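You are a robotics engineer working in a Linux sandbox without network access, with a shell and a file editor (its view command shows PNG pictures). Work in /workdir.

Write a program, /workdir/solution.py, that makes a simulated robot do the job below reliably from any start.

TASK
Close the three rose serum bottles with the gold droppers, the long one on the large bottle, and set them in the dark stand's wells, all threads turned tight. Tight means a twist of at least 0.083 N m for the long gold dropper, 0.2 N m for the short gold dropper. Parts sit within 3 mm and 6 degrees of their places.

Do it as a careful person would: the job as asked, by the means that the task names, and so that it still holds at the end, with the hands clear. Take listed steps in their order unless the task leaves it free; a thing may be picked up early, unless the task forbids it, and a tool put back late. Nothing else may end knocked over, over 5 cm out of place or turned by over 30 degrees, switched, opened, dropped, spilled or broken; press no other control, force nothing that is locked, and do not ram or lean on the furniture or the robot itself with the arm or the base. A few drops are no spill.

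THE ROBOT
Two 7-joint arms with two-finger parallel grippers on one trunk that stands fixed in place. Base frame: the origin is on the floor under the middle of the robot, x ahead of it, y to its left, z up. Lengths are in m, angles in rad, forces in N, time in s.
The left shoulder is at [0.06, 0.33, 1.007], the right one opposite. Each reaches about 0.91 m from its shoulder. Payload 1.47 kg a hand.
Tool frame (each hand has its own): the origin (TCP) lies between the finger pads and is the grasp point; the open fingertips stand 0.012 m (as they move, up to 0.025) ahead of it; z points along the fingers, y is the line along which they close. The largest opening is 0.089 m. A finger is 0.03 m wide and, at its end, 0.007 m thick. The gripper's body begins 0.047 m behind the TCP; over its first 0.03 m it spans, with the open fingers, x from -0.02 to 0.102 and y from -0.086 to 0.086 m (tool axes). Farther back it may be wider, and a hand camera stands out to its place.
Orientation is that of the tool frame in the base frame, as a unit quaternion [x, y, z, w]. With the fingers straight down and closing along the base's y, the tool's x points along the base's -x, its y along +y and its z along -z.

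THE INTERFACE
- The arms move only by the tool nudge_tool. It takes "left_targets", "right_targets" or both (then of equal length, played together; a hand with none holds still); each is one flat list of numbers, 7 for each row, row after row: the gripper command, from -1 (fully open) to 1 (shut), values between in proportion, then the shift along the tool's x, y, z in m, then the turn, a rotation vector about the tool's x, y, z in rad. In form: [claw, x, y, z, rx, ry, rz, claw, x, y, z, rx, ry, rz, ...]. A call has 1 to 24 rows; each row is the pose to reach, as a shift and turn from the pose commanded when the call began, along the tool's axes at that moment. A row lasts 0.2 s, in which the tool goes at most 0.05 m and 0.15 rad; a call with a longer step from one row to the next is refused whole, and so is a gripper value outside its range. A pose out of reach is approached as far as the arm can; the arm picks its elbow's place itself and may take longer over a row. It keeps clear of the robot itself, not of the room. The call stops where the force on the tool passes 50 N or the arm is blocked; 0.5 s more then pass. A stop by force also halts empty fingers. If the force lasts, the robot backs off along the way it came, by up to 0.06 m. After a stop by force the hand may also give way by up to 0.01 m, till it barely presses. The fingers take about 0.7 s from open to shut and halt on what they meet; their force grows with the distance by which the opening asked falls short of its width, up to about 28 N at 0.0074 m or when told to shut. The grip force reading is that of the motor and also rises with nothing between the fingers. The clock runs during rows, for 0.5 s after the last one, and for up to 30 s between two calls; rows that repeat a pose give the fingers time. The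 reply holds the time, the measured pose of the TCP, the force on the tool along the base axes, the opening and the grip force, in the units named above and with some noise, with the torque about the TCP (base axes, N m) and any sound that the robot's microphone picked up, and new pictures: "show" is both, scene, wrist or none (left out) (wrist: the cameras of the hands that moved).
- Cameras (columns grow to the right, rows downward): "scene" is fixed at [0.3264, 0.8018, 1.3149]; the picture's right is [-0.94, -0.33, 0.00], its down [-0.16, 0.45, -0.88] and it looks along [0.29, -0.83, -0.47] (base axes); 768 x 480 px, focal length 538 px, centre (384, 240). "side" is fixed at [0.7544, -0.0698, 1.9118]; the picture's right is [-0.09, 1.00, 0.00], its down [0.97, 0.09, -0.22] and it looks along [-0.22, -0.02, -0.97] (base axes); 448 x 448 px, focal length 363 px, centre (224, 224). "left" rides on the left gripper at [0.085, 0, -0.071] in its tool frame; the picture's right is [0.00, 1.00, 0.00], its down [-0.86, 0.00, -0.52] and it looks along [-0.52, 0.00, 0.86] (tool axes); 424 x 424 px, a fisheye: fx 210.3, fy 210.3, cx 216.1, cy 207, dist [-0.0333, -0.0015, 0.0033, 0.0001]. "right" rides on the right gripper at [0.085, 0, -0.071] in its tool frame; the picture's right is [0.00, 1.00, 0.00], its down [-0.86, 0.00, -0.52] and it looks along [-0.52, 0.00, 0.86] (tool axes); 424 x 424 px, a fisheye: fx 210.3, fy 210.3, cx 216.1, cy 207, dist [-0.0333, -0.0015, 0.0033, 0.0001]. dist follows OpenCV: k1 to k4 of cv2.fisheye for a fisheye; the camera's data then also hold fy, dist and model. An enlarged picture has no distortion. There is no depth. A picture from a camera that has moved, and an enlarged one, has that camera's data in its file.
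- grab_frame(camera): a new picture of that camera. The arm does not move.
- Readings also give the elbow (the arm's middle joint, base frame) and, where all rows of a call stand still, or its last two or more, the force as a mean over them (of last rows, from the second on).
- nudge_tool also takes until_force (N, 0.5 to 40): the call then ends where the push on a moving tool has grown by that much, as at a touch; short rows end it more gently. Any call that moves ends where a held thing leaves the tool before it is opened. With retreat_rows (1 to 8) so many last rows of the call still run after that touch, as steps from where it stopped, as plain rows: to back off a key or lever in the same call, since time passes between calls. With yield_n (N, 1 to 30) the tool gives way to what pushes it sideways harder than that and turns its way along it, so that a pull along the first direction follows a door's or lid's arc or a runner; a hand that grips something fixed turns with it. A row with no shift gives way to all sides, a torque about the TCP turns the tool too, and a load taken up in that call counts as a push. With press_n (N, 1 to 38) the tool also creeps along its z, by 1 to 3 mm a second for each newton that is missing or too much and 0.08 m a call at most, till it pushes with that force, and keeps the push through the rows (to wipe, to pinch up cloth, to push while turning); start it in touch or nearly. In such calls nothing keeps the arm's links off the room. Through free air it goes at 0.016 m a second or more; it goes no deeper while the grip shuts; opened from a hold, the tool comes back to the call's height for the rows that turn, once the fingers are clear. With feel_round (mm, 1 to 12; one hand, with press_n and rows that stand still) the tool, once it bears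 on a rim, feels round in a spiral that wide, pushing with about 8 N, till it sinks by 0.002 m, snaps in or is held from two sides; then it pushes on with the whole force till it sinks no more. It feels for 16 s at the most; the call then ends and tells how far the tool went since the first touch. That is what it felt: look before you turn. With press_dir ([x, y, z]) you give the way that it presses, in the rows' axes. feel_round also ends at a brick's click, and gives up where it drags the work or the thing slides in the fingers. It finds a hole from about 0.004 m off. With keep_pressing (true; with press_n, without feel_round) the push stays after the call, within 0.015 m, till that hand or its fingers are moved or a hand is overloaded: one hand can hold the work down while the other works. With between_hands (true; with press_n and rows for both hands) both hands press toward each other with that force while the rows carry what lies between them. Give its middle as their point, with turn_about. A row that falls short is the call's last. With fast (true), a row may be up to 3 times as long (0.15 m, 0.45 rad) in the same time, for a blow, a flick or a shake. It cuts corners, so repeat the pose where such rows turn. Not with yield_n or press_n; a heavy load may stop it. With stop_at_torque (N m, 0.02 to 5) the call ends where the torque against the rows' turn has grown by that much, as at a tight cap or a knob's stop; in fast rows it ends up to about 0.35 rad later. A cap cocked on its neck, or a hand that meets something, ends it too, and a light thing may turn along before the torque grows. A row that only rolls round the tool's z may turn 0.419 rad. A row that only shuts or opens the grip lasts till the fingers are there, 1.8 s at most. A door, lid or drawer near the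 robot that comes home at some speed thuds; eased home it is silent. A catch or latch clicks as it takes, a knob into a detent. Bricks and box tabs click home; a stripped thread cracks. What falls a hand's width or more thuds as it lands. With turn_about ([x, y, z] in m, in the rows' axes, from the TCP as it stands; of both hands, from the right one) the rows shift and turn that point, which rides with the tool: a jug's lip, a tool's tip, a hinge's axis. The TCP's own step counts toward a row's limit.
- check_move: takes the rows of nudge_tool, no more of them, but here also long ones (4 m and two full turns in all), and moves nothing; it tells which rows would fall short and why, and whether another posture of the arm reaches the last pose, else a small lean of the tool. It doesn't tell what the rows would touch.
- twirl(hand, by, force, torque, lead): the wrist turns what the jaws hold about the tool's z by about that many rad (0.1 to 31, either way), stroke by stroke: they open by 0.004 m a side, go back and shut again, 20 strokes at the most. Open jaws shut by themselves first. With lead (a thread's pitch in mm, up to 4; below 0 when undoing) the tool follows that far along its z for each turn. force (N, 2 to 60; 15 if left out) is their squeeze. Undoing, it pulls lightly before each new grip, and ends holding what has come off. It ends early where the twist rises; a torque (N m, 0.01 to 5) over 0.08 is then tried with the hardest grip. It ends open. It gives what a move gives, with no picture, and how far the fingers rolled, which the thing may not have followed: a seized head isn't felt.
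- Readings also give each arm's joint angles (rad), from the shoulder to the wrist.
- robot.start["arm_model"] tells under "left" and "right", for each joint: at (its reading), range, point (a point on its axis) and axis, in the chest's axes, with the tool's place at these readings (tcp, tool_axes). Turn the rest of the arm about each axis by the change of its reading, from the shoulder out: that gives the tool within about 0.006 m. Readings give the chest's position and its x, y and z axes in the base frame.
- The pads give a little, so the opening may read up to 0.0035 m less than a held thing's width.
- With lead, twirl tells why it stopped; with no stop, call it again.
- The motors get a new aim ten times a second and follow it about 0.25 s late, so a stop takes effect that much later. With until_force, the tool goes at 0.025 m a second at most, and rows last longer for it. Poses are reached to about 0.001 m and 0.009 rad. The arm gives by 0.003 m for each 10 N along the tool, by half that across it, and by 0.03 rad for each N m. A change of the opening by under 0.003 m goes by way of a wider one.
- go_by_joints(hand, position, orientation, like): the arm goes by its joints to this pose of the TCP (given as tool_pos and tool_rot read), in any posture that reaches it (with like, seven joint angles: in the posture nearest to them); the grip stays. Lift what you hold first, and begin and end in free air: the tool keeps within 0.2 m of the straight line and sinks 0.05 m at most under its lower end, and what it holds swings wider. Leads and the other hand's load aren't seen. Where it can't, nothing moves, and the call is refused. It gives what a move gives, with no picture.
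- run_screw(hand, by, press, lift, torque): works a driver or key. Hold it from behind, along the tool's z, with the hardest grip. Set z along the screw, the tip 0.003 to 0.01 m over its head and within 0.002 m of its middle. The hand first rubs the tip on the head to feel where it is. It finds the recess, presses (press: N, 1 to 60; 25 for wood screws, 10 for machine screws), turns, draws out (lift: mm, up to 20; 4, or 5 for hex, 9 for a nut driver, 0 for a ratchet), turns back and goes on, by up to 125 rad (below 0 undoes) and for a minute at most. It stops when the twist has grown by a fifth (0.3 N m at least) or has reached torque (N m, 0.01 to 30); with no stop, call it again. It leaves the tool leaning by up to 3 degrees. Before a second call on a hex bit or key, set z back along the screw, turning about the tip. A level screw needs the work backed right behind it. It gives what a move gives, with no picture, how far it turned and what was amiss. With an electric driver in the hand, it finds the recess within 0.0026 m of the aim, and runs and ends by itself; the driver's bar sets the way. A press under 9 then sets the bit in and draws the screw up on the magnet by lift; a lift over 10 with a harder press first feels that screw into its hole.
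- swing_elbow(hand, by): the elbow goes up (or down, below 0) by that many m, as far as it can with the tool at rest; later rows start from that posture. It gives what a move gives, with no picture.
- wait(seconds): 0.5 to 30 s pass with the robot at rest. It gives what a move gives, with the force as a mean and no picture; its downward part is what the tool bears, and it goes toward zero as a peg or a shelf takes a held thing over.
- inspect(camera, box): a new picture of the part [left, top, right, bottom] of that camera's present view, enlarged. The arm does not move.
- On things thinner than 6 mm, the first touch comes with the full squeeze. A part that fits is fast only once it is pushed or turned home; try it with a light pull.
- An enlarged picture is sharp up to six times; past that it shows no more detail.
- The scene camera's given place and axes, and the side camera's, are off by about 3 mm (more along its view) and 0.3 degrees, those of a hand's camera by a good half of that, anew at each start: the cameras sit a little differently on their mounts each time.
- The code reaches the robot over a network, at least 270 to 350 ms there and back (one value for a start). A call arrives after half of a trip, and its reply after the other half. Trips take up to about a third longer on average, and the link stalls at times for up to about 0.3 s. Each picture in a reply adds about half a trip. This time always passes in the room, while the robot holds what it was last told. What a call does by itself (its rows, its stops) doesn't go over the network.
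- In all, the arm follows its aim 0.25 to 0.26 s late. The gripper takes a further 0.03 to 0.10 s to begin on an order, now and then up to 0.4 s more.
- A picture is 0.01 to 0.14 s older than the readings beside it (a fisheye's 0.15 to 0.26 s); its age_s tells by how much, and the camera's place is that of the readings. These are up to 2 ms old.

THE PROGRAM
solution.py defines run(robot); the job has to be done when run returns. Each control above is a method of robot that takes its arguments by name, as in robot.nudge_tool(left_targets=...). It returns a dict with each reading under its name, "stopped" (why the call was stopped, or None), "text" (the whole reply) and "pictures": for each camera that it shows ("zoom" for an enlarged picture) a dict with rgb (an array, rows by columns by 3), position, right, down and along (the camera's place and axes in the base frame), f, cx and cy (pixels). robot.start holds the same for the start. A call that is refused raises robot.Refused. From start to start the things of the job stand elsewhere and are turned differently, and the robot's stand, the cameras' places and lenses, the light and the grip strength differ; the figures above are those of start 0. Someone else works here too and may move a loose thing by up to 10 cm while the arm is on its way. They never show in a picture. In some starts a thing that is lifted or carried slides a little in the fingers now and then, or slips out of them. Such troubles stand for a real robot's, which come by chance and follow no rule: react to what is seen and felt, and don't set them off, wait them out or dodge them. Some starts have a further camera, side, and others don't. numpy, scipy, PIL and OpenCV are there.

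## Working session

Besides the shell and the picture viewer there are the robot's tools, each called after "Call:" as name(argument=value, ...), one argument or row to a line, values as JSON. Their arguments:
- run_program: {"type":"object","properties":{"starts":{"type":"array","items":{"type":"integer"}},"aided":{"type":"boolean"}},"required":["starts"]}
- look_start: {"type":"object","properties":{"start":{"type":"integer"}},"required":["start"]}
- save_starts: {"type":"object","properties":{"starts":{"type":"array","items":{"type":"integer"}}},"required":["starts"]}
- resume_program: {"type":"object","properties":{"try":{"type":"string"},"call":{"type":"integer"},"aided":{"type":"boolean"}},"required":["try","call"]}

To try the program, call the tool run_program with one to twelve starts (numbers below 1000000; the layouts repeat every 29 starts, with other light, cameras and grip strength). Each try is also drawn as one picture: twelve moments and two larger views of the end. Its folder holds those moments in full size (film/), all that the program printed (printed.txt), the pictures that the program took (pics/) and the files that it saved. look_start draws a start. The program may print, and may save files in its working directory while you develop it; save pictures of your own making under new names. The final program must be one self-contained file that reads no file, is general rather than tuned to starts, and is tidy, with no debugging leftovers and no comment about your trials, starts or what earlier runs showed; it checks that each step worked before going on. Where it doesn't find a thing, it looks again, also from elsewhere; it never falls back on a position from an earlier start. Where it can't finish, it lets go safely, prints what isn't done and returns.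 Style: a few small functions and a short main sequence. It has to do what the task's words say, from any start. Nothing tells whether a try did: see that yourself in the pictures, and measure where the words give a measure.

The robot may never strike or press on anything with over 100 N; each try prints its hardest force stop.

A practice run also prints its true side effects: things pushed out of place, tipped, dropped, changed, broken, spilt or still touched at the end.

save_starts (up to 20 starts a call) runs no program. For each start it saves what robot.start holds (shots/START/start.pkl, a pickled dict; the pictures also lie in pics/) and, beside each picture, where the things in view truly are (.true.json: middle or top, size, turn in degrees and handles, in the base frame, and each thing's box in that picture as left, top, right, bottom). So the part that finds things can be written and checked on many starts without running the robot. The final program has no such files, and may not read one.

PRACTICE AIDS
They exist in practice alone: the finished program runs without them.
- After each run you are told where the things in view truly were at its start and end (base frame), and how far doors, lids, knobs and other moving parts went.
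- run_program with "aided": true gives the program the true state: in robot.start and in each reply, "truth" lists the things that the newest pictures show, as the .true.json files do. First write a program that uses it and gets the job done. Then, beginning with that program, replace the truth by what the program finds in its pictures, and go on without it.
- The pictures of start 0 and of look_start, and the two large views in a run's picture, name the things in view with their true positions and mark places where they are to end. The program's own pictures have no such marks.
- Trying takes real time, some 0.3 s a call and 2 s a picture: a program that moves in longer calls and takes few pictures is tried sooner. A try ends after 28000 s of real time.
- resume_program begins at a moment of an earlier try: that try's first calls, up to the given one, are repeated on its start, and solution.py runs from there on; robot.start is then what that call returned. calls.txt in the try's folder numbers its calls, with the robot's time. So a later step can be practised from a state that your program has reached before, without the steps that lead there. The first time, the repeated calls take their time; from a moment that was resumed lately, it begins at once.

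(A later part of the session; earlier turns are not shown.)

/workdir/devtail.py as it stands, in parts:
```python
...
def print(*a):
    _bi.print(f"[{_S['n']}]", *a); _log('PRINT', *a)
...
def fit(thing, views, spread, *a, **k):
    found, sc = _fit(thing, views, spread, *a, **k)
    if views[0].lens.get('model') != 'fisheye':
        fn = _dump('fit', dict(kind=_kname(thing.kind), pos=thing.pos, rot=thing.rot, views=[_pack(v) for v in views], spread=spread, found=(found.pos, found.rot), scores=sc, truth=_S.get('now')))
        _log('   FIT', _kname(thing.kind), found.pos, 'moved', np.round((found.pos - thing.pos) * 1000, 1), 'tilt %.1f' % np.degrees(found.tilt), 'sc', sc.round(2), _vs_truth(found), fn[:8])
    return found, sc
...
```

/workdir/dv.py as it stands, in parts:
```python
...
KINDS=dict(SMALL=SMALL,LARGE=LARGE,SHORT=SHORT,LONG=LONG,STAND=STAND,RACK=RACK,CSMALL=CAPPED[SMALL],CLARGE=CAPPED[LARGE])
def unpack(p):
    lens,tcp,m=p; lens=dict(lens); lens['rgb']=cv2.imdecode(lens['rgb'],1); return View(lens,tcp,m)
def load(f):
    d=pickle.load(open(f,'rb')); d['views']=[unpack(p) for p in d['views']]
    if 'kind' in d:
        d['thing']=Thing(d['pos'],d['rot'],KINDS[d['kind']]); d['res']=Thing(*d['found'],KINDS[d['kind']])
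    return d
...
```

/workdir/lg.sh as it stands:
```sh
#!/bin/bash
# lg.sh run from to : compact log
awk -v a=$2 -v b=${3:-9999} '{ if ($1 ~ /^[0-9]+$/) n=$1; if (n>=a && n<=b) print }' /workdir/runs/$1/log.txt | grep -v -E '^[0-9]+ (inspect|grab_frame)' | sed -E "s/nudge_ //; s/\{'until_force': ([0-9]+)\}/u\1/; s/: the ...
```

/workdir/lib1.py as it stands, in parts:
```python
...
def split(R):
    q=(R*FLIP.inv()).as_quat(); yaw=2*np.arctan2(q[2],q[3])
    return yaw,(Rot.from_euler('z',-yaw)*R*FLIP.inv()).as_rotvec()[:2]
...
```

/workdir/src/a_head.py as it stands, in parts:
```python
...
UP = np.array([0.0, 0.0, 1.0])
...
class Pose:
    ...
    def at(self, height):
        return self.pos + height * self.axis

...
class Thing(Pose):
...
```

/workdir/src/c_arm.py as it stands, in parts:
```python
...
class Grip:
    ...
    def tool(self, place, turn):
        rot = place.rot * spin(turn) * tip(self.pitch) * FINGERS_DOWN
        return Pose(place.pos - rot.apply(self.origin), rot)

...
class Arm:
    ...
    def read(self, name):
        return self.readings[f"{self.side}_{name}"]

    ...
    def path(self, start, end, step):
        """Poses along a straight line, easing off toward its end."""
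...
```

```bash
cd /workdir && W=260 ./lg.sh 011_start32 215 420 | grep -v FIT | grep -A32 '>> transfer small' | tail -48; echo; grep -n '>> transfer small' runs/011_start8/log.txt | head; W=200 ./lg.sh 011_start8 1 500 | grep -v FIT | awk '/>> carry/{c++} c>=1' | grep -B9 -A14 -E 'q \[[^]]*,-0\.[0-9],[^,]*\] ez' | head -50
```

```text
>> transfer small bottle@[0.6303 0.3583 0.77  ] ->[ 0.4725 -0.038   0.763 ] cpu 147
277 t=774.9 l 8  p [0.6328,0.3255,0.9553] F [0.2,0.7,-0.1] w 0.0889 q [-0.2,0.4,0.3,1.6,-0.1,1.2,0.1] ez 1.2616 
279 t=779.2 l 15  p [0.632,0.3261,0.9544] F [-0.9,0.3,0.6] w 0.0889 q [-0.4,0.4,0.5,1.6,-0.2,1.2,-1.4] ez 1.2616 
281 t=784.3 l 4  p [0.6324,0.3326,0.9554] F [-0.1,-0.9,0.4] w 0.0384 q [-0.3,0.4,0.4,1.6,-0.4,1.2,-1.3] ez 1.2622 
282 t=789.9 l 24 u5 p [0.631,0.3341,0.8472] F [0.3,0.2,-0.4] w 0.0384 q [-0.3,0.5,0.4,1.8,-0.5,1.0,-1.2] ez 1.2392 
283 t=793.9 l 16 u5 p [0.6322,0.3355,0.7944] F [-0.6,0.2,0.3] w 0.0384 q [-0.3,0.6,0.4,1.8,-0.6,0.9,-1.2] ez 1.2204 
284 t=795.2 l 2  p [0.6326,0.3337,0.7948] F [0.9,0.5,0.0] w 0.0384 q [-0.3,0.6,0.4,1.8,-0.6,0.9,-1.2] ez 1.2214 
285 t=796.5 l 1  p [0.6325,0.3338,0.7946] F [-0.2,-0.2,0.4] w 0.0242 q [-0.3,0.6,0.4,1.8,-0.6,0.9,-1.2] ez 1.2214 
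>> carry ->[ 0.4535 -0.0329  0.7863] small bottle@[0.6328 0.3581 0.7762] cpu 153
286 t=802.1 l 24 u5 p [0.6336,0.3342,0.8875] F [-0.1,-0.6,-0.9] w 0.0242 q [-0.3,0.5,0.4,1.7,-0.5,1.1,-1.2] ez 1.2469 
287 t=807.9 l 24  p [0.5097,0.0803,0.8867] F [0.4,0.8,-0.4] w 0.0242 q [-0.2,0.1,0.7,2.3,2.7,0.1,-2.8] ez 1.2953 
288 t=812.8 l 15  p [0.4692,-0.0022,0.8853] F [-0.7,0.4,1.0] w 0.0242 q [2.3,1.3,-1.4,2.4,3.1,0.4,-1.7] ez 1.0769 
289 t=813.9 l 5  p [0.4693,-0.0018,0.8853] F [0.3,0.1,0.3] w 0.0242 q [2.3,1.3,-1.4,2.4,3.1,0.4,-1.7] ez 1.0786 
!! carry the left hand could not reach its place
!! transfer the left hand could not reach its place
PRINT Trouble: the left hand could not reach its place
>> let_go cpu 154
290 t=816.6 l 1  p [0.4693,-0.0019,0.8853] F [0.4,-1.0,-0.1] w 0.0439 q [2.3,1.3,-1.4,2.4,3.1,0.4,-1.7] ez 1.0786 ['heard: thud']
291 t=818.4 l 5  p [0.4676,-0.0006,0.9555] F [0.4,0.4,0.8] w 0.0439 q [2.4,1.1,-1.5,2.4,2.8,0.3,-1.7] ez 1.1319 ['heard: crash']
292 t=821.7 l 24  p [0.432,0.179,0.9961] F [0.5,0.3,-0.4] w 0.0439 q [3.1,0.4,-2.6,2.4,3.0,-0.3,-2.7] ez 1.2934 
293 t=822.7 l 4  p [0.435,0.1855,0.9981] F [0.2,0.3,-0.1] w 0.0439 q [3.1,0.4,-2.6,2.4,3.0,-0.4,-2.7] ez 1.294 
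294 t=824.0 l 18  p [0.4322,0.2079,1.0046] F [-0.4,0.9,0.6] w 0.0439 q [3.1,0.4,-2.7,2.3,3.0,-0.5,-2.7] ez 1.291 
!! let_go the left hand could not reach its place
Traceback (most recent call last):
  File "solution.py",line 1297,in run
    try: _run(_Proxy(robot))
         ~~~~^^^^^^^^^^^^^^^
  File "solution.py",line 1211,in run
    let_go(arms)
    ~~~~~~^^^^^^
  File "solution.py",line 1284,in g
    try: return f(*a,**k)
                ~^^^^^^^^^

92:>> transfer small bottle@[ 0.6185 -0.0631  0.764 ] ->[0.5765 0.006  0.763 ] cpu 46
208:>> transfer small bottle@[0.7593 0.2227 0.7634] ->[ 0.5765 -0.164   0.763 ] cpu 59
456:>> transfer small bottle@[0.575  0.0063 0.7648] ->[0.6054 0.1809 0.7707] cpu 83
494:>> transfer small bottle@[ 0.5759 -0.1632  0.7656] ->[0.5893 0.2226 0.7703] cpu 88
166 t=456.4 l 24 u5 p [0.7752,0.2226,0.8461] F [-0.5,-0.8,-0.4] w 0.0388 q [0.1,0.9,0.0,1.1,-0.0,1.0,0.1] ez 1.1448 
167 t=460.6 l 17 u5 p [0.7746,0.2231,0.7916] F [0.7,0.4,-0.5] w 0.0388 q [0.1,1.0,0.0,1.1,-0.0,0.9,0.1] ez 1.1233 
168 t=461.8 l 2  p [0.7735,0.2227,0.7919] F [-0.1,0.4,-0.1] w 0.0388 q [0.1,1.0,0.0,1.1,-0.0,0.9,0.1] ez 1.1325 
169 t=463.0 l 2  p [0.7728,0.2232,0.7908] F [0.5,1.1,-0.5] w 0.0388 q [0.1,1.0,0.0,1.1,-0.0,0.9,0.1] ez 1.1279 
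170 t=464.2 l 2  p [0.7735,0.2227,0.7917] F [0.2,-0.6,-0.4] w 0.0388 q [0.1,1.0,0.0,1.1,-0.0,0.9,0.1] ez 1.1338 
171 t=465.6 l 1  p [0.7736,0.2229,0.7926] F [0.0,0.3,1.3] w 0.0237 q [0.1,1.0,0.0,1.1,-0.0,0.9,0.1] ez 1.1305 
>> carry ->[ 0.5623 -0.1498  0.7885] small bottle@[0.7586 0.2235 0.7638] cpu 63
172 t=471.2 l 24 u5 p [0.7732,0.2224,0.8943] F [0.2,-0.4,-0.9] w 0.0237 q [0.1,0.9,0.0,1.0,-0.0,1.1,0.1] ez 1.1573 
173 t=473.6 l 8 u5 p [0.7729,0.2229,0.9172] F [-0.5,0.0,-0.1] w 0.0237 q [0.1,0.8,0.0,1.0,-0.0,1.1,0.1] ez 1.1634 
174 t=478.8 l 22  p [0.5627,-0.1499,0.919] F [0.4,0.1,-1.0] w 0.0237 q [1.0,0.7,-0.3,2.0,-0.1,-0.9,0.2] ez 1.1882 
176 t=485.1 l 24 u3 p [0.5609,-0.1491,0.831] F [0.5,-0.2,-0.2] w 0.0237 q [0.9,1.0,-0.2,1.9,-0.1,-1.1,0.2] ez 1.125 
177 t=488.1 l 11 u3 p [0.5614,-0.149,0.8017] F [-0.2,0.3,0.2] w 0.0237 q [0.9,1.1,-0.3,1.8,-0.0,-1.1,0.2] ez 1.1017 
178 t=489.2 l 2  p [0.5627,-0.1484,0.8026] F [0.5,0.5,0.1] w 0.0237 q [0.9,1.1,-0.3,1.8,-0.0,-1.1,0.2] ez 1.0996 
179 t=490.5 l 2  p [0.5616,-0.1503,0.8024] F [0.7,0.7,0.0] w 0.0237 q [0.9,1.1,-0.3,1.8,-0.0,-1.1,0.2] ez 1.0974 
180 t=491.6 l 2  p [0.5633,-0.1497,0.8034] F [0.7,1.0,-0.8] w 0.0237 q [0.9,1.1,-0.3,1.8,-0.0,-1.1,0.2] ez 1.1029 
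182 t=493.7 l 3 u3 p [0.563,-0.15,0.7933] F [-0.7,-0.1,-0.7] w 0.0237 q [0.9,1.1,-0.3,1.8,-0.0,-1.1,0.2] ez 1.0914 
183 t=494.9 l 2  p [0.563,-0.15,0.7934] F [-1.0,0.0,0.1] w 0.0237 q [0.9,1.1,-0.3,1.8,-0.0,-1.1,0.2] ez 1.0914 
184 t=496.1 l 2  p [0.5623,-0.1495,0.7948] F [-0.1,0.4,-0.8] w 0.0237 q [0.9,1.1,-0.3,1.8,-0.0,-1.1,0.2] ez 1.0942 
185 t=497.3 l 2  p [0.5622,-0.1495,0.7932] F [0.6,-0.4,-0.8] w 0.0237 q [0.9,1.1,-0.2,1.8,-0.0,-1.1,0.2] ez 1.0936 
186 t=499.6 l 15 u3 p [0.5619,-0.1495,0.7894] F [-0.9,-0.4,-0.2] w 0.0237 q [0.9,1.1,-0.2,1.8,-0.0,-1.1,0.2] ez 1.0886 ["stopped in row 7 (left hand)
187 t=500.8 l 1  p [0.5618,-0.1494,0.7893] F [-0.2,-0.2,1.0] w 0.0393 q [0.9,1.1,-0.2,1.8,-0.0,-1.1,0.2] ez 1.0886 
188 t=503.4 l 9  p [0.5612,-0.1507,0.9552] F [0.1,0.1,-0.1] w 0.0393 q [0.9,0.6,-0.3,2.0,-0.1,-0.9,0.2] ez 1.2149 
189 t=508.2 l 19  p [0.547,-0.1359,0.9542] F [0.1,0.0,-0.4] w 0.0393 q [0.4,1.0,1.0,0.8,-0.8,1.6,-0.5] ez 1.1366 
191 t=512.5 l 15  p [0.5479,-0.1356,0.9545] F [0.1,0.4,0.0] w 0.0393 q [0.4,0.9,0.8,0.9,-0.7,1.5,1.0] ez 1.1512 
>> close_bottle small bottle@[ 0.5755 -0.163   0.7643] cpu 64
>> hold small bottle@[ 0.5755 -0.163   0.7643] cpu 64
193 t=519.0 l 24  p [0.3596,0.5184,1.081] F [0.4,0.6,0.0] w 0.0393 q [-2.2,1.0,2.3,2.1,-0.7,1.8,0.7] ez 1.1996 
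194 t=522.7 go_by_ l 0  p [0.3602,0.5197,1.08] F [0.3,-0.1,0.9] w 0.0393 q [-0.5,-0.4,-0.0,2.1,-0.0,1.4,0.0] ez 1.2982 
195 t=525.9 go_by_ l 0  p [0.45,-0.001,1.04] F [0.6,-0.1,-0.4] w 0.0393 q [0.3,-0.3,0.7,2.5,-2.0,0.8,-0.7] ez 1.2959 
196 t=528.1 l 7  p [0.5108,-0.163,0.9552] F [0.0,-0.2,0.0] w 0.0472 q [0.5,0.6,0.7,1.8,-2.0,1.4,-0.9] ez 1.2191 
197 t=533.7 l 24 u5 p [0.5068,-0.162,0.846] F [0.5,0.7,0.5] w 0.0472 q [0.6,0.9,0.6,1.8,-2.1,1.5,-0.7] ez 1.169 
198 t=538.1 l 18 u5 p [0.5073,-0.1626,0.7874] F [0.3,-1.0,0.3] w 0.0472 q [0.7,1.0,0.6,1.7,-2.2,1.5,-0.6] ez 1.1282 
199 t=542.5 r 18  p [0.5755,-0.1625,0.9554] F [-0.7,0.0,-0.3] w 0.0351 q [0.2,0.3,0.2,1.8,-0.0,1.1,-0.8] ez 1.2773 
201 t=546.8 r 15  p [0.5759,-0.1637,0.9541] F [0.4,-0.3,0.2] w 0.0351 q [0.3,0.2,0.0,1.8,-0.0,1.1,0.8] ez 1.2772 
203 t=551.6 l 16 u5 p [0.5687,-0.1622,0.7871] F [0.5,0.6,0.8] w 0.0472 q [0.6,1.0,0.5,1.6,-2.2,1.4,-0.7] ez 1.113 
204 t=552.8 l 2  p [0.5673,-0.1645,0.7874] F [-0.3,-0.7,-0.4] w 0.0472 q [0.6,1.0,0.5,1.6,-2.2,1.4,-0.7] ez 1.1128 
```

```bash
cd /workdir && cat > t.py <<'E'
import pickle,glob,json,numpy as np,os
for r in sorted(glob.glob('runs/01[01]_*')):
    s=int(r.split('start')[1]); s0=s if os.path.exists(f'shots/{s}') else s%29
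    T={}
    for f in glob.glob(f'shots/{s0}/**/*.true.json',recursive=True):
        j=json.load(open(f)); j=j['things'] if isinstance(j,dict) else j
        for t in j:
            if 'centre' in t: T[(t['name'],tuple(t['centre']))]=t
    w=sorted(glob.glob(r+'/*wide.pkl'))[0]
    W=pickle.load(open(w,'rb'))['truth']
    out=[]
    for t in W:
        c=[np.linalg.norm(np.subtract(t['centre'],k[1])) for k in T if k[0]==t['name']]
        if c and min(c)>0.004: out.append((t['name'][:12],t['centre'],round(min(c),3)))
    print(r,len(T),out)
E
python t.py; cat simplan.py; cat dv.py | head -40
```

```text
runs/010_start0 7 []
runs/010_start11 15 []
runs/010_start15 7 []
runs/010_start19 12 []
runs/010_start2 11 []
runs/010_start21 13 []
runs/010_start23 16 []
runs/010_start28 13 []
runs/010_start5 12 []
runs/010_start7 12 []
runs/010_start8 13 []
runs/010_start9 10 []
runs/011_start32 15 []
runs/011_start35 16 []
runs/011_start39 7 []
runs/011_start41 11 []
runs/011_start42 16 []
runs/011_start43 8 []
runs/011_start45 15 []
runs/011_start46 16 []
runs/011_start47 11 []
runs/011_start49 13 []
runs/011_start8 13 []
runs/011_start9 10 []
import sys,glob,json,time,types
exec(''.join(open(f).read() for f in sorted(glob.glob('src/[a-z]_*.py'))))
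def truth(s):
    seen={}
    for f in glob.glob(f'shots/{s}/pics/*.true.json'):
        for t in json.load(open(f))['things']: seen[(t['name'],tuple(t.get('centre',t.get('top',[]))))]=t
    return list(seen.values())
def build(s):
    T=truth(s); g=lambda n:[t for t in T if t['name'].startswith(n)]
    lo=g('long')[0]; rp=np.r_[lo['centre'][:2],BOARD_TOP]; rr=spin(np.radians(lo['yaw']+180))
    board=Thing(rp-rr.apply([-.2,-.035,0]),rr,BOARD); edge=board.pos[0]-.1-.04
    st=g('dark')[0]; crate=Thing(np.array([edge+.325,board.pos[1]+.18,TABLE_TOP]),spin(np.pi/2),CRATE); b=Bench()
    for t in g('small rose')+g('large rose'):
        th=Thing(np.r_[t['centre'][:2],t['foot_top_z'][0]],kind=SMALL if 'small' in t['name'] else LARGE)
        if t['tilt']:
            a=tip(np.radians(t['tilt'])).apply(UP); th.put(np.array(t['centre'])-.029*a,a); crate.pos[0]=th.pos[0]+.082
        b.bottles.append(th)
    b.furnish(types.SimpleNamespace(board=board,table_edge=lambda:edge,crate=lambda:crate,rack=lambda:Thing(rp,rr,RACK),
        stand=lambda:Thing(np.r_[st['centre'][:2],st['foot_top_z'][0]],spin(np.radians(st['yaw'])),STAND)))
    b.droppers=[Thing(b.rack.world([x,0,RACK.top]),kind=SHORT if x else LONG) for x in RACK_SLOTS]
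    return b
rob=types.SimpleNamespace(start={'pictures':{'left':0,'right':0}})
arms=[Arm(rob,h,{}) for h in('left','right')]
O=[]
def transfer(bench,arms,choice,thing,goal,rim=0,into=None):
    p=plan_transfer(bench,choice,thing,goal,into)
    if not p: raise Trouble('noplan '+thing.kind.name)
    O.append(f"{thing.kind.name[:2]}:{p.arm.side[0]}{np.degrees(p.grip.pitch):.0f}"+('' if into else 'W' if rim else f"@{goal.pos[1]:.2f}")); thing.put(goal.pos); return p.arm
measure=let_go=nearest_arm=lambda *a:None
def hold(b,arms,x): O.append(f"H{plan_hold(b,arms,x,x)[0]*1000:.0f}")
def screw_tight(b,a,x): x.tight=True
_p=park_one
def park_one(*a): O.append('PARK'); _p(*a)
def sim(b):
    O.clear()
    try: close_bottles(b,arms); fill_wells(b,arms)
    except Trouble as e: O.append(f'TROUBLE {e}')
    return ' '.join(O+b.unfinished())
if __name__=='__main__':
    for s in map(int,sys.argv[1:]):
        t=time.time(); print(s,sim(build(s)),f'{time.time()-t:.0f}s',flush=True)
import sys,glob,pickle,time
exec(''.join(open(f).read() for f in sorted(glob.glob('/workdir/src/[a-z]_*.py'))))
warnings.simplefilter('ignore'); np.set_printoptions(precision=4,suppress=True,linewidth=180)
KINDS=dict(SMALL=SMALL,LARGE=LARGE,SHORT=SHORT,LONG=LONG,STAND=STAND,RACK=RACK,CSMALL=CAPPED[SMALL],CLARGE=CAPPED[LARGE])
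def unpack(p):
    lens,tcp,m=p; lens=dict(lens); lens['rgb']=cv2.imdecode(lens['rgb'],1); return View(lens,tcp,m)
def load(f):
    d=pickle.load(open(f,'rb')); d['views']=[unpack(p) for p in d['views']]
    if 'kind' in d:
        d['thing']=Thing(d['pos'],d['rot'],KINDS[d['kind']]); d['res']=Thing(*d['found'],KINDS[d['kind']])
    return d
def draw(v,things=(),label='',size=424):
    im=v.lens['rgb'][:,:,::-1].copy(); s=size/im.shape[0]; im=cv2.resize(im,None,fx=s,fy=s,interpolation=cv2.INTER_AREA if s<1 else cv2.INTER_CUBIC)
    for th,c in zip(things,[(0,255,0),(255,0,255),(255,255,0),(0,0,255)]*5):
        for e in edges_of(th,v):
            for p in (v.project(e[1])+.5)*s-.5: cv2.circle(im,(int(round(p[0])),int(round(p[1]))),0 if size<400 else 1,c,-1)
    cv2.putText(im,label,(4,14),0,.45,(0,255,255),1); return im
def sheet(ims,cols,out='/workdir/v/m.png'):
    rows=[np.hstack(ims[i:i+cols]) for i in range(0,len(ims),cols)]; W=max(r.shape[1] for r in rows)
    cv2.imwrite(out,np.vstack([np.pad(r,((0,0),(0,W-r.shape[1]),(0,0))) for r in rows]))
if __name__=='__main__':
    cols,size=int(sys.argv[1]),int(sys.argv[2]); ims=[]
    for a in sys.argv[3:]:
        plain=a.endswith('!'); r,n=a.rstrip('!').split(':')
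        for f in sorted(glob.glob(f'/workdir/runs/{r}/d{n}*.pkl')):
            d=load(f)
            ims+=[draw(v,[d['res']] if 'res' in d and not plain else [],f"{r[-7:]} {f.split('/')[-1][:4]} {d.get('kind','')}",size) for v in d['views']]
    sheet(ims,cols)
```

```bash
cd /workdir && cat > t.py <<'E'
exec(open('dv.py').read().split("if __name__")[0])
import re
for r in sorted(glob.glob('runs/011_*')):
    for f in sorted(glob.glob(r+'/*fit.pkl')):
        d=pickle.load(open(f,'rb'))
        if len(d['views'])!=1: continue
        v=unpack(d['views'][0]); k=d['kind']
        key={'SMALL':'small rose','LARGE':'large rose','CSMALL':'small rose','CLARGE':'large rose','SHORT':'short gold','LONG':'long gold'}[k]
        mid={'small rose':.029,'large rose':.056,'short gold':-.010,'long gold':-.036}[key]
        T=[t for t in d['truth'] if t['name'].startswith(key)]
        th=Thing(d['pos'],d['rot'],KINDS[k]); res=Thing(*d['found'],KINDS[k])
        t=min(T,key=lambda t:np.linalg.norm(th.at(mid)-t['centre']))
        e0=(t['centre']-th.at(mid))*1000; e1=(t['centre']-res.at(mid))*1000
        lean=np.degrees(np.arccos(-v.tool.apply(UP)[2]))
        if np.linalg.norm(e0)>3 or d['scores'][0]<.25 or np.linalg.norm(e1)>2.5: print(r[9:],f.split('/')[-1][:4],k,'lean %.0f'%lean,'true-guess(tool)',v.tool.inv().apply(e0).round(1),'resid(world)',e1.round(1),'tilt',t['tilt'],'sc',d['scores'].round(2))
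E
python t.py
```

```text
start35 d079 SMALL lean 0 true-guess(tool) [0.4 0.4 0.5] resid(world) [ 0.2 -0.6 -0.4] tilt 1 sc [0.24]
start35 d158 SMALL lean 0 true-guess(tool) [0.2 0.4 0.4] resid(world) [-0.  -0.5  0.4] tilt 0 sc [0.24]
start39 d394 CSMALL lean 20 true-guess(tool) [-10.5  -0.5  23.3] resid(world) [-1.4 -1.6 -8.6] tilt 2 sc [-0.04]
start39 d399 CSMALL lean 20 true-guess(tool) [-5.3  0.4  7. ] resid(world) [-1.  -2.4 -2.4] tilt 1 sc [0.06]
start39 d480 CSMALL lean 20 true-guess(tool) [-3.6  1.  -1.8] resid(world) [-4.1  0.1  2.5] tilt 11 sc [0.25]
start39 d485 CSMALL lean 20 true-guess(tool) [-3.6  1.  -3.6] resid(world) [-4.7  0.2  2.1] tilt 11 sc [0.25]
start39 d489 CSMALL lean 20 true-guess(tool) [-3.4  1.1 -3.9] resid(world) [-4.6  0.1  2.2] tilt 11 sc [0.3]
start39 d514 CSMALL lean 15 true-guess(tool) [-5.1  2.  -1.8] resid(world) [-5.7 -0.6  3.7] tilt 12 sc [0.22]
start39 d517 CSMALL lean 15 true-guess(tool) [-4.   1.9 -5.7] resid(world) [-5.6 -0.5  3.3] tilt 12 sc [0.23]
start39 d520 CSMALL lean 15 true-guess(tool) [-4.1  1.6 -4.2] resid(world) [-5.3 -0.3  3.9] tilt 12 sc [0.24]
start43 d073 SMALL lean 0 true-guess(tool) [0.2 0.1 1.3] resid(world) [ 0.1 -0.2 -0.9] tilt 1 sc [0.25]
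start43 d078 SMALL lean 0 true-guess(tool) [ 0.1 -0.5  0.5] resid(world) [ 0.3  0.4 -0.4] tilt 1 sc [0.23]
start43 d171 SMALL lean 5 true-guess(tool) [0.4 0.3 0.1] resid(world) [ 0.1 -0.5  0.1] tilt 0 sc [0.23]
start43 d443 CLARGE lean 20 true-guess(tool) [ 1.5 -0.1 -1.8] resid(world) [ 0.8 -0.1  2.4] tilt 0 sc [0.33]
start47 d170 SMALL lean 0 true-guess(tool) [0.2 0.2 0.8] resid(world) [ 0.1 -0.3 -0.6] tilt 0 sc [0.25]
start47 d175 SMALL lean 0 true-guess(tool) [ 0.   0.1 -0.1] resid(world) [-0.  -0.1  0.1] tilt 0 sc [0.22]
start49 d083 SMALL lean 0 true-guess(tool) [-0.1 -0.1  0.2] resid(world) [-0.   0.1 -0.2] tilt 0 sc [0.24]
start49 d184 SMALL lean 0 true-guess(tool) [-0.4  0.   0.9] resid(world) [-0.3  0.3 -0.8] tilt 0 sc [0.23]
start9 d317 LONG lean 0 true-guess(tool) [ 0.6 -0.1 -3.3] resid(world) [0.5 0.2 0.2] tilt 0 sc [0.44]
```

```bash
cd /workdir && W=215 ./lg.sh 011_start39 466 530 | sed -E 's/ q \[[^]]*\] ez [0-9.]+//' ; grep -E '^(47[0-9]|48[0-9]|50[0-9]|51[0-9]) inspect' runs/011_start39/log.txt | cut -c1-330
```

```text
   FIT STAND [0.759  0.0825 0.7625] moved [1.9 0.9 0.8] tilt 0.0 sc [0.38 0.4 ] err [-0.   0.5 -0.5] true [0.759,0.082,0.773] tilt 11 yaw -84.0 d466_083
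   FIT STAND [0.7589 0.0822 0.7621] moved [1.8 0.6 0.4] tilt 0.0 sc [0.24 0.27] err [-0.1  0.2 -0.9] true [0.759,0.082,0.773] tilt 11 yaw -84.0 d466_084
>> transfer small bottle@[0.7714 0.0712 0.7685] ->[0.7602 0.0706 0.7695] cpu 86
467 t=1220.7 l 20  p [0.6914,0.0995,0.9544] F [0.6,0.1,0.2] w 0.0889 
469 t=1225.1 l 14  p [0.692,0.1012,0.9561] F [-0.6,-0.6,0.1] w 0.0889 
   FIT CSMALL [0.7718 0.071  0.7683] moved [ 0.4 -0.2 -0.2] tilt 0.0 sc [0.37 0.33] err [ 4.8  1.  -0.7] true [0.767,0.07,0.798] tilt 11 yaw -86.0 d470_085
471 t=1227.9 l 5  p [0.7649,0.0732,0.9543] F [0.3,0.6,0.8] w 0.0355 
472 t=1233.5 l 24 u5 p [0.7663,0.0724,0.8532] F [0.5,-0.5,-1.3] w 0.0355 
473 t=1235.5 l 5 u5 p [0.7664,0.0717,0.8404] F [0.2,-0.3,0.1] w 0.0355 
474 t=1236.7 l 2  p [0.7657,0.0724,0.8415] F [0.0,0.3,1.5] w 0.0355 
475 t=1238.0 l 2  p [0.7665,0.0731,0.8403] F [-0.3,-1.0,0.2] w 0.0355 
476 t=1239.3 l 2  p [0.7655,0.0723,0.84] F [0.5,0.0,-0.2] w 0.0355 
477 t=1240.9 l 1  p [0.7655,0.0723,0.8401] F [-0.2,-0.1,1.3] w 0.022 
>> carry ->[0.754  0.0722 0.8413] small bottle@[0.7718 0.071  0.7683] cpu 87
478 t=1243.8 l 10 u5 p [0.7652,0.0734,0.8741] F [-0.1,1.0,-0.2] w 0.022 
479 t=1245.1 l 2  p [0.754,0.0717,0.8743] F [-0.3,-0.6,-0.7] w 0.022 
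   FIT CSMALL [0.76   0.0698 0.8005] moved [ 0.  0. -2.] tilt 0.2 sc [0.25] err [ 4.1 -0.1 -2.5] true [0.756,0.07,0.832] tilt 11 yaw -86.0 d480_086
481 t=1247.2 l 2 u3 p [0.7545,0.071,0.8685] F [1.4,0.0,-0.3] w 0.0216 
482 t=1248.4 l 2  p [0.7536,0.0722,0.8698] F [0.6,0.0,-1.2] w 0.0216 
483 t=1249.7 l 2  p [0.7544,0.0728,0.8683] F [-0.1,0.9,0.1] w 0.0216 
484 t=1251.0 l 2  p [0.7545,0.0726,0.8706] F [0.4,0.1,0.0] w 0.0216 
   FIT CSMALL [0.7607 0.0707 0.7969] moved [0.  0.  0.1] tilt 0.2 sc [0.25] err [ 4.7 -0.2 -2.1] true [0.756,0.071,0.828] tilt 11 yaw -86.0 d485_087
486 t=1253.3 l 4 u3 p [0.7536,0.0722,0.8601] F [0.3,0.0,-1.0] w 0.0216 
487 t=1254.6 l 2  p [0.7544,0.0729,0.8603] F [0.4,-0.2,-1.0] w 0.0216 
488 t=1257.2 l 24 u3 p [0.7545,0.0727,0.8542] F [0.7,-0.2,-0.2] w 0.0216 ["stopped in row 9 (left hand)
   FIT CSMALL [0.7605 0.0708 0.7808] moved [0.  0.  0.4] tilt 0.2 sc [0.3] err [ 4.6 -0.1 -2.2] true [0.756,0.071,0.812] tilt 11 yaw -86.0 d489_088
490 t=1266.0 l 3 {'press_n': 5} p [0.7584,0.0772,0.8414] F [0.3,-0.2,1.0] w 0.0216 ['the left tool went since the first touch: [0.0034,0.0052,-0.0119]','stopped in row 3 (
491 t=1267.3 l 1  p [0.7584,0.0772,0.8412] F [0.0,0.5,0.0] w 0.0358 
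492 t=1269.5 l 7  p [0.7592,0.0756,0.9541] F [0.7,-0.2,-0.4] w 0.0358 
493 t=1272.6 l 11  p [0.6905,0.1032,0.9554] F [0.5,0.1,-0.5] w 0.0358 
495 t=1276.7 l 14  p [0.6909,0.1025,0.9558] F [-0.2,0.3,0.2] w 0.0358 
   FIT CSMALL [0.7677 0.0764 0.7689] moved [ 1.6  1.6 -0.7] tilt 0.0 sc [0.28 0.34] err [ 5.7  0.4 -1.1] true [0.762,0.076,0.799] tilt 12 yaw -86.0 d496_089
497 t=1278.8 l 2  p [0.6922,0.1058,0.955] F [0.1,0.2,-0.3] w 0.0358 
499 t=1283.1 l 15  p [0.6938,0.106,0.9544] F [0.4,-0.5,0.0] w 0.0358 
   FIT STAND [0.7566 0.0874 0.7624] moved [-2.4  4.9 -0.2] tilt 0.0 sc [0.38 0.39] err [-0.4  0.4 -0.6] true [0.757,0.087,0.773] tilt 11 yaw -84.0 d500_090
   FIT STAND [0.7562 0.0873 0.7631] moved [-2.8  4.8  0.6] tilt 0.0 sc [0.25 0.26] err [-0.8  0.3  0.1] true [0.757,0.087,0.773] tilt 11 yaw -84.0 d500_091
>> transfer small bottle@[0.7677 0.0764 0.7689] ->[0.7577 0.0754 0.7694] cpu 89
501 t=1289.4 l 20  p [0.6926,0.1033,0.9556] F [0.5,-0.5,-0.5] w 0.0358 
503 t=1293.8 l 15  p [0.6921,0.1038,0.9545] F [0.7,-0.5,-0.5] w 0.0358 
   FIT CSMALL [0.7687 0.0766 0.7688] moved [ 1.   0.2 -0. ] tilt 0.0 sc [0.35 0.3 ] err [ 5.7  0.6 -0.2] true [0.763,0.076,0.798] tilt 11 yaw -86.0 d504_092
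505 t=1296.6 l 5  p [0.7632,0.0767,0.9552] F [-0.4,-1.1,-0.4] w 0.0358 
506 t=1302.3 l 24 u5 p [0.7652,0.0775,0.8546] F [0.7,-0.2,0.1] w 0.0358 
507 t=1304.3 l 5 u5 p [0.7655,0.078,0.8418] F [-0.8,0.7,0.0] w 0.0358 
508 t=1305.5 l 2  p [0.7639,0.0782,0.8411] F [0.7,0.1,-0.4] w 0.0358 
509 t=1306.8 l 2  p [0.7632,0.0773,0.8419] F [0.1,0.1,-0.1] w 0.0358 
510 t=1308.1 l 2  p [0.7645,0.0775,0.8421] F [0.1,-0.4,0.7] w 0.0358 
511 t=1309.3 l 1  p [0.7647,0.0775,0.8422] F [0.6,-0.6,0.5] w 0.0218 
>> carry ->[0.7538 0.0765 0.8427] small bottle@[0.7687 0.0766 0.7688] cpu 90
512 t=1311.9 l 9 u5 p [0.7653,0.078,0.8737] F [0.0,0.7,0.0] w 0.0218 
513 t=1313.2 l 2  p [0.7538,0.0766,0.874] F [1.0,0.6,-0.2] w 0.0218 
   FIT CSMALL [0.7577 0.0756 0.7973] moved [ 0.   0.  -3.3] tilt 0.0 sc [0.22] err [ 5.7  0.6 -3.7] true [0.752,0.075,0.83] tilt 12 yaw -86.0 d514_093
515 t=1315.0 l 1 u3 p [0.7537,0.0765,0.8726] F [-0.7,0.4,-0.2] w 0.0218 
516 t=1316.2 l 2  p [0.7537,0.0765,0.8722] F [0.3,0.4,-1.0] w 0.0218 
   FIT CSMALL [0.7576 0.0755 0.7967] moved [0.  0.  1.1] tilt 0.0 sc [0.23] err [ 5.6  0.5 -3.3] true [0.752,0.075,0.829] tilt 12 yaw -86.0 d517_094
518 t=1318.5 l 4 u3 p [0.7541,0.0763,0.8615] F [0.8,0.3,0.2] w 0.0218 
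519 t=1321.3 l 24 u3 p [0.7544,0.0763,0.8546] F [0.5,0.3,0.6] w 0.0218 ["stopped in row 10 (left hand)
   FIT CSMALL [0.7583 0.0753 0.7781] moved [ 0.  0. -1.] tilt 0.0 sc [0.24] err [ 5.3  0.3 -3.9] true [0.753,0.075,0.811] tilt 12 yaw -86.0 d520_095
521 t=1331.2 l 3 {'press_n': 5} p [0.7589,0.0795,0.8429] F [-0.3,0.2,-0.2] w 0.0212 ['the left tool went since the first touch: [0.0042,0.0035,-0.0115]','stopped in row 3 
522 t=1332.5 l 1  p [0.7589,0.0795,0.8428] F [-0.2,0.0,-0.2] w 0.0359 
523 t=1334.7 l 7  p [0.7588,0.0798,0.9543] F [-0.5,0.1,0.5] w 0.0359 
524 t=1337.5 l 10  p [0.6939,0.1037,0.956] F [0.1,0.2,-1.2] w 0.0359 
526 t=1341.8 l 15  p [0.693,0.1014,0.9549] F [0.0,-0.4,-0.5] w 0.0359 
   FIT CSMALL [0.7517 0.0783 0.7697] moved [-12.1   1.1   0.3] tilt 0.0 sc [0.47 0.42] err [-0.3  0.3 -0.3] true [0.752,0.078,0.799] tilt 0 yaw -86.0 d527_096
528 t=1344.0 l 2  p [0.6954,0.1088,0.9544] F [-1.2,-0.4,0.0] w 0.0359 
530 t=1348.3 l 15  p [0.6957,0.1084,0.9547] F [0.3,0.6,-0.4] w 0.0359 
470 inspect left T [('dark wo', [0.759, 0.082, 0.773], 11), ('large r', [0.589, -0.037, 0.819], 0), ('small r', [0.767, 0.07, 0.798], 11), ('small r', [0.715, 0.027, 0.792], 0), ('long go', [0.589, -0.037, 0.826], 0), ('short g', [0.715, 0.027, 0.797], 0), ('short g', [0.768, 0.07, 0.803], 11)]
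480 inspect left T [('dark wo', [0.76, 0.082, 0.772], 11), ('large r', [0.589, -0.037, 0.819], 0), ('small r', [0.756, 0.07, 0.832], 11), ('small r', [0.715, 0.027, 0.792], 0), ('long go', [0.589, -0.037, 0.826], 0), ('short g', [0.715, 0.027, 0.797], 0), ('short g', [0.757, 0.07, 0.837], 11)]
485 inspect left T [('dark wo', [0.76, 0.082, 0.772], 11), ('large r', [0.589, -0.037, 0.819], 0), ('small r', [0.756, 0.071, 0.828], 11), ('small r', [0.715, 0.027, 0.792], 0), ('long go', [0.589, -0.037, 0.826], 0), ('short g', [0.715, 0.027, 0.797], 0), ('short g', [0.757, 0.071, 0.833], 11)]
489 inspect left T [('dark wo', [0.759, 0.082, 0.773], 6), ('large r', [0.589, -0.037, 0.819], 0), ('small r', [0.756, 0.071, 0.812], 11), ('small r', [0.715, 0.027, 0.792], 0), ('long go', [0.589, -0.037, 0.826], 0), ('short g', [0.715, 0.027, 0.797], 0), ('short g', [0.757, 0.071, 0.817], 11)]
500 inspect left T [('dark wo', [0.757, 0.087, 0.773], 11), ('large r', [0.589, -0.037, 0.819], 0), ('small r', [0.762, 0.076, 0.798], 12), ('small r', [0.712, 0.027, 0.792], 0), ('long go', [0.589, -0.037, 0.826], 0), ('short g', [0.712, 0.027, 0.797], 0), ('short g', [0.763, 0.076, 0.804], 12)]
502 inspect left T [('dark wo', [0.757, 0.087, 0.773], 11), ('large r', [0.589, -0.037, 0.819], 0), ('small r', [0.762, 0.076, 0.798], 11), ('small r', [0.712, 0.027, 0.792], 0), ('long go', [0.589, -0.037, 0.826], 0), ('short g', [0.712, 0.027, 0.797], 0), ('short g', [0.764, 0.076, 0.804], 11)]
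504 inspect left T [('dark wo', [0.757, 0.087, 0.773], 11), ('large r', [0.589, -0.037, 0.819], 0), ('small r', [0.763, 0.076, 0.798], 11), ('small r', [0.712, 0.027, 0.792], 0), ('long go', [0.589, -0.037, 0.826], 0), ('short g', [0.712, 0.027, 0.797], 0), ('short g', [0.764, 0.076, 0.804], 11)]
514 inspect left T [('dark wo', [0.757, 0.087, 0.773], 11), ('large r', [0.589, -0.037, 0.819], 0), ('small r', [0.752, 0.075, 0.83], 12), ('small r', [0.712, 0.027, 0.792], 0), ('long go', [0.589, -0.037, 0.826], 0), ('short g', [0.712, 0.027, 0.797], 0), ('short g', [0.753, 0.075, 0.836], 12)]
517 inspect left T [('dark wo', [0.757, 0.087, 0.773], 11), ('large r', [0.589, -0.037, 0.819], 0), ('small r', [0.752, 0.075, 0.829], 12), ('small r', [0.712, 0.027, 0.792], 0), ('long go', [0.589, -0.037, 0.826], 0), ('short g', [0.712, 0.027, 0.797], 0), ('short g', [0.753, 0.075, 0.834], 12)]
```

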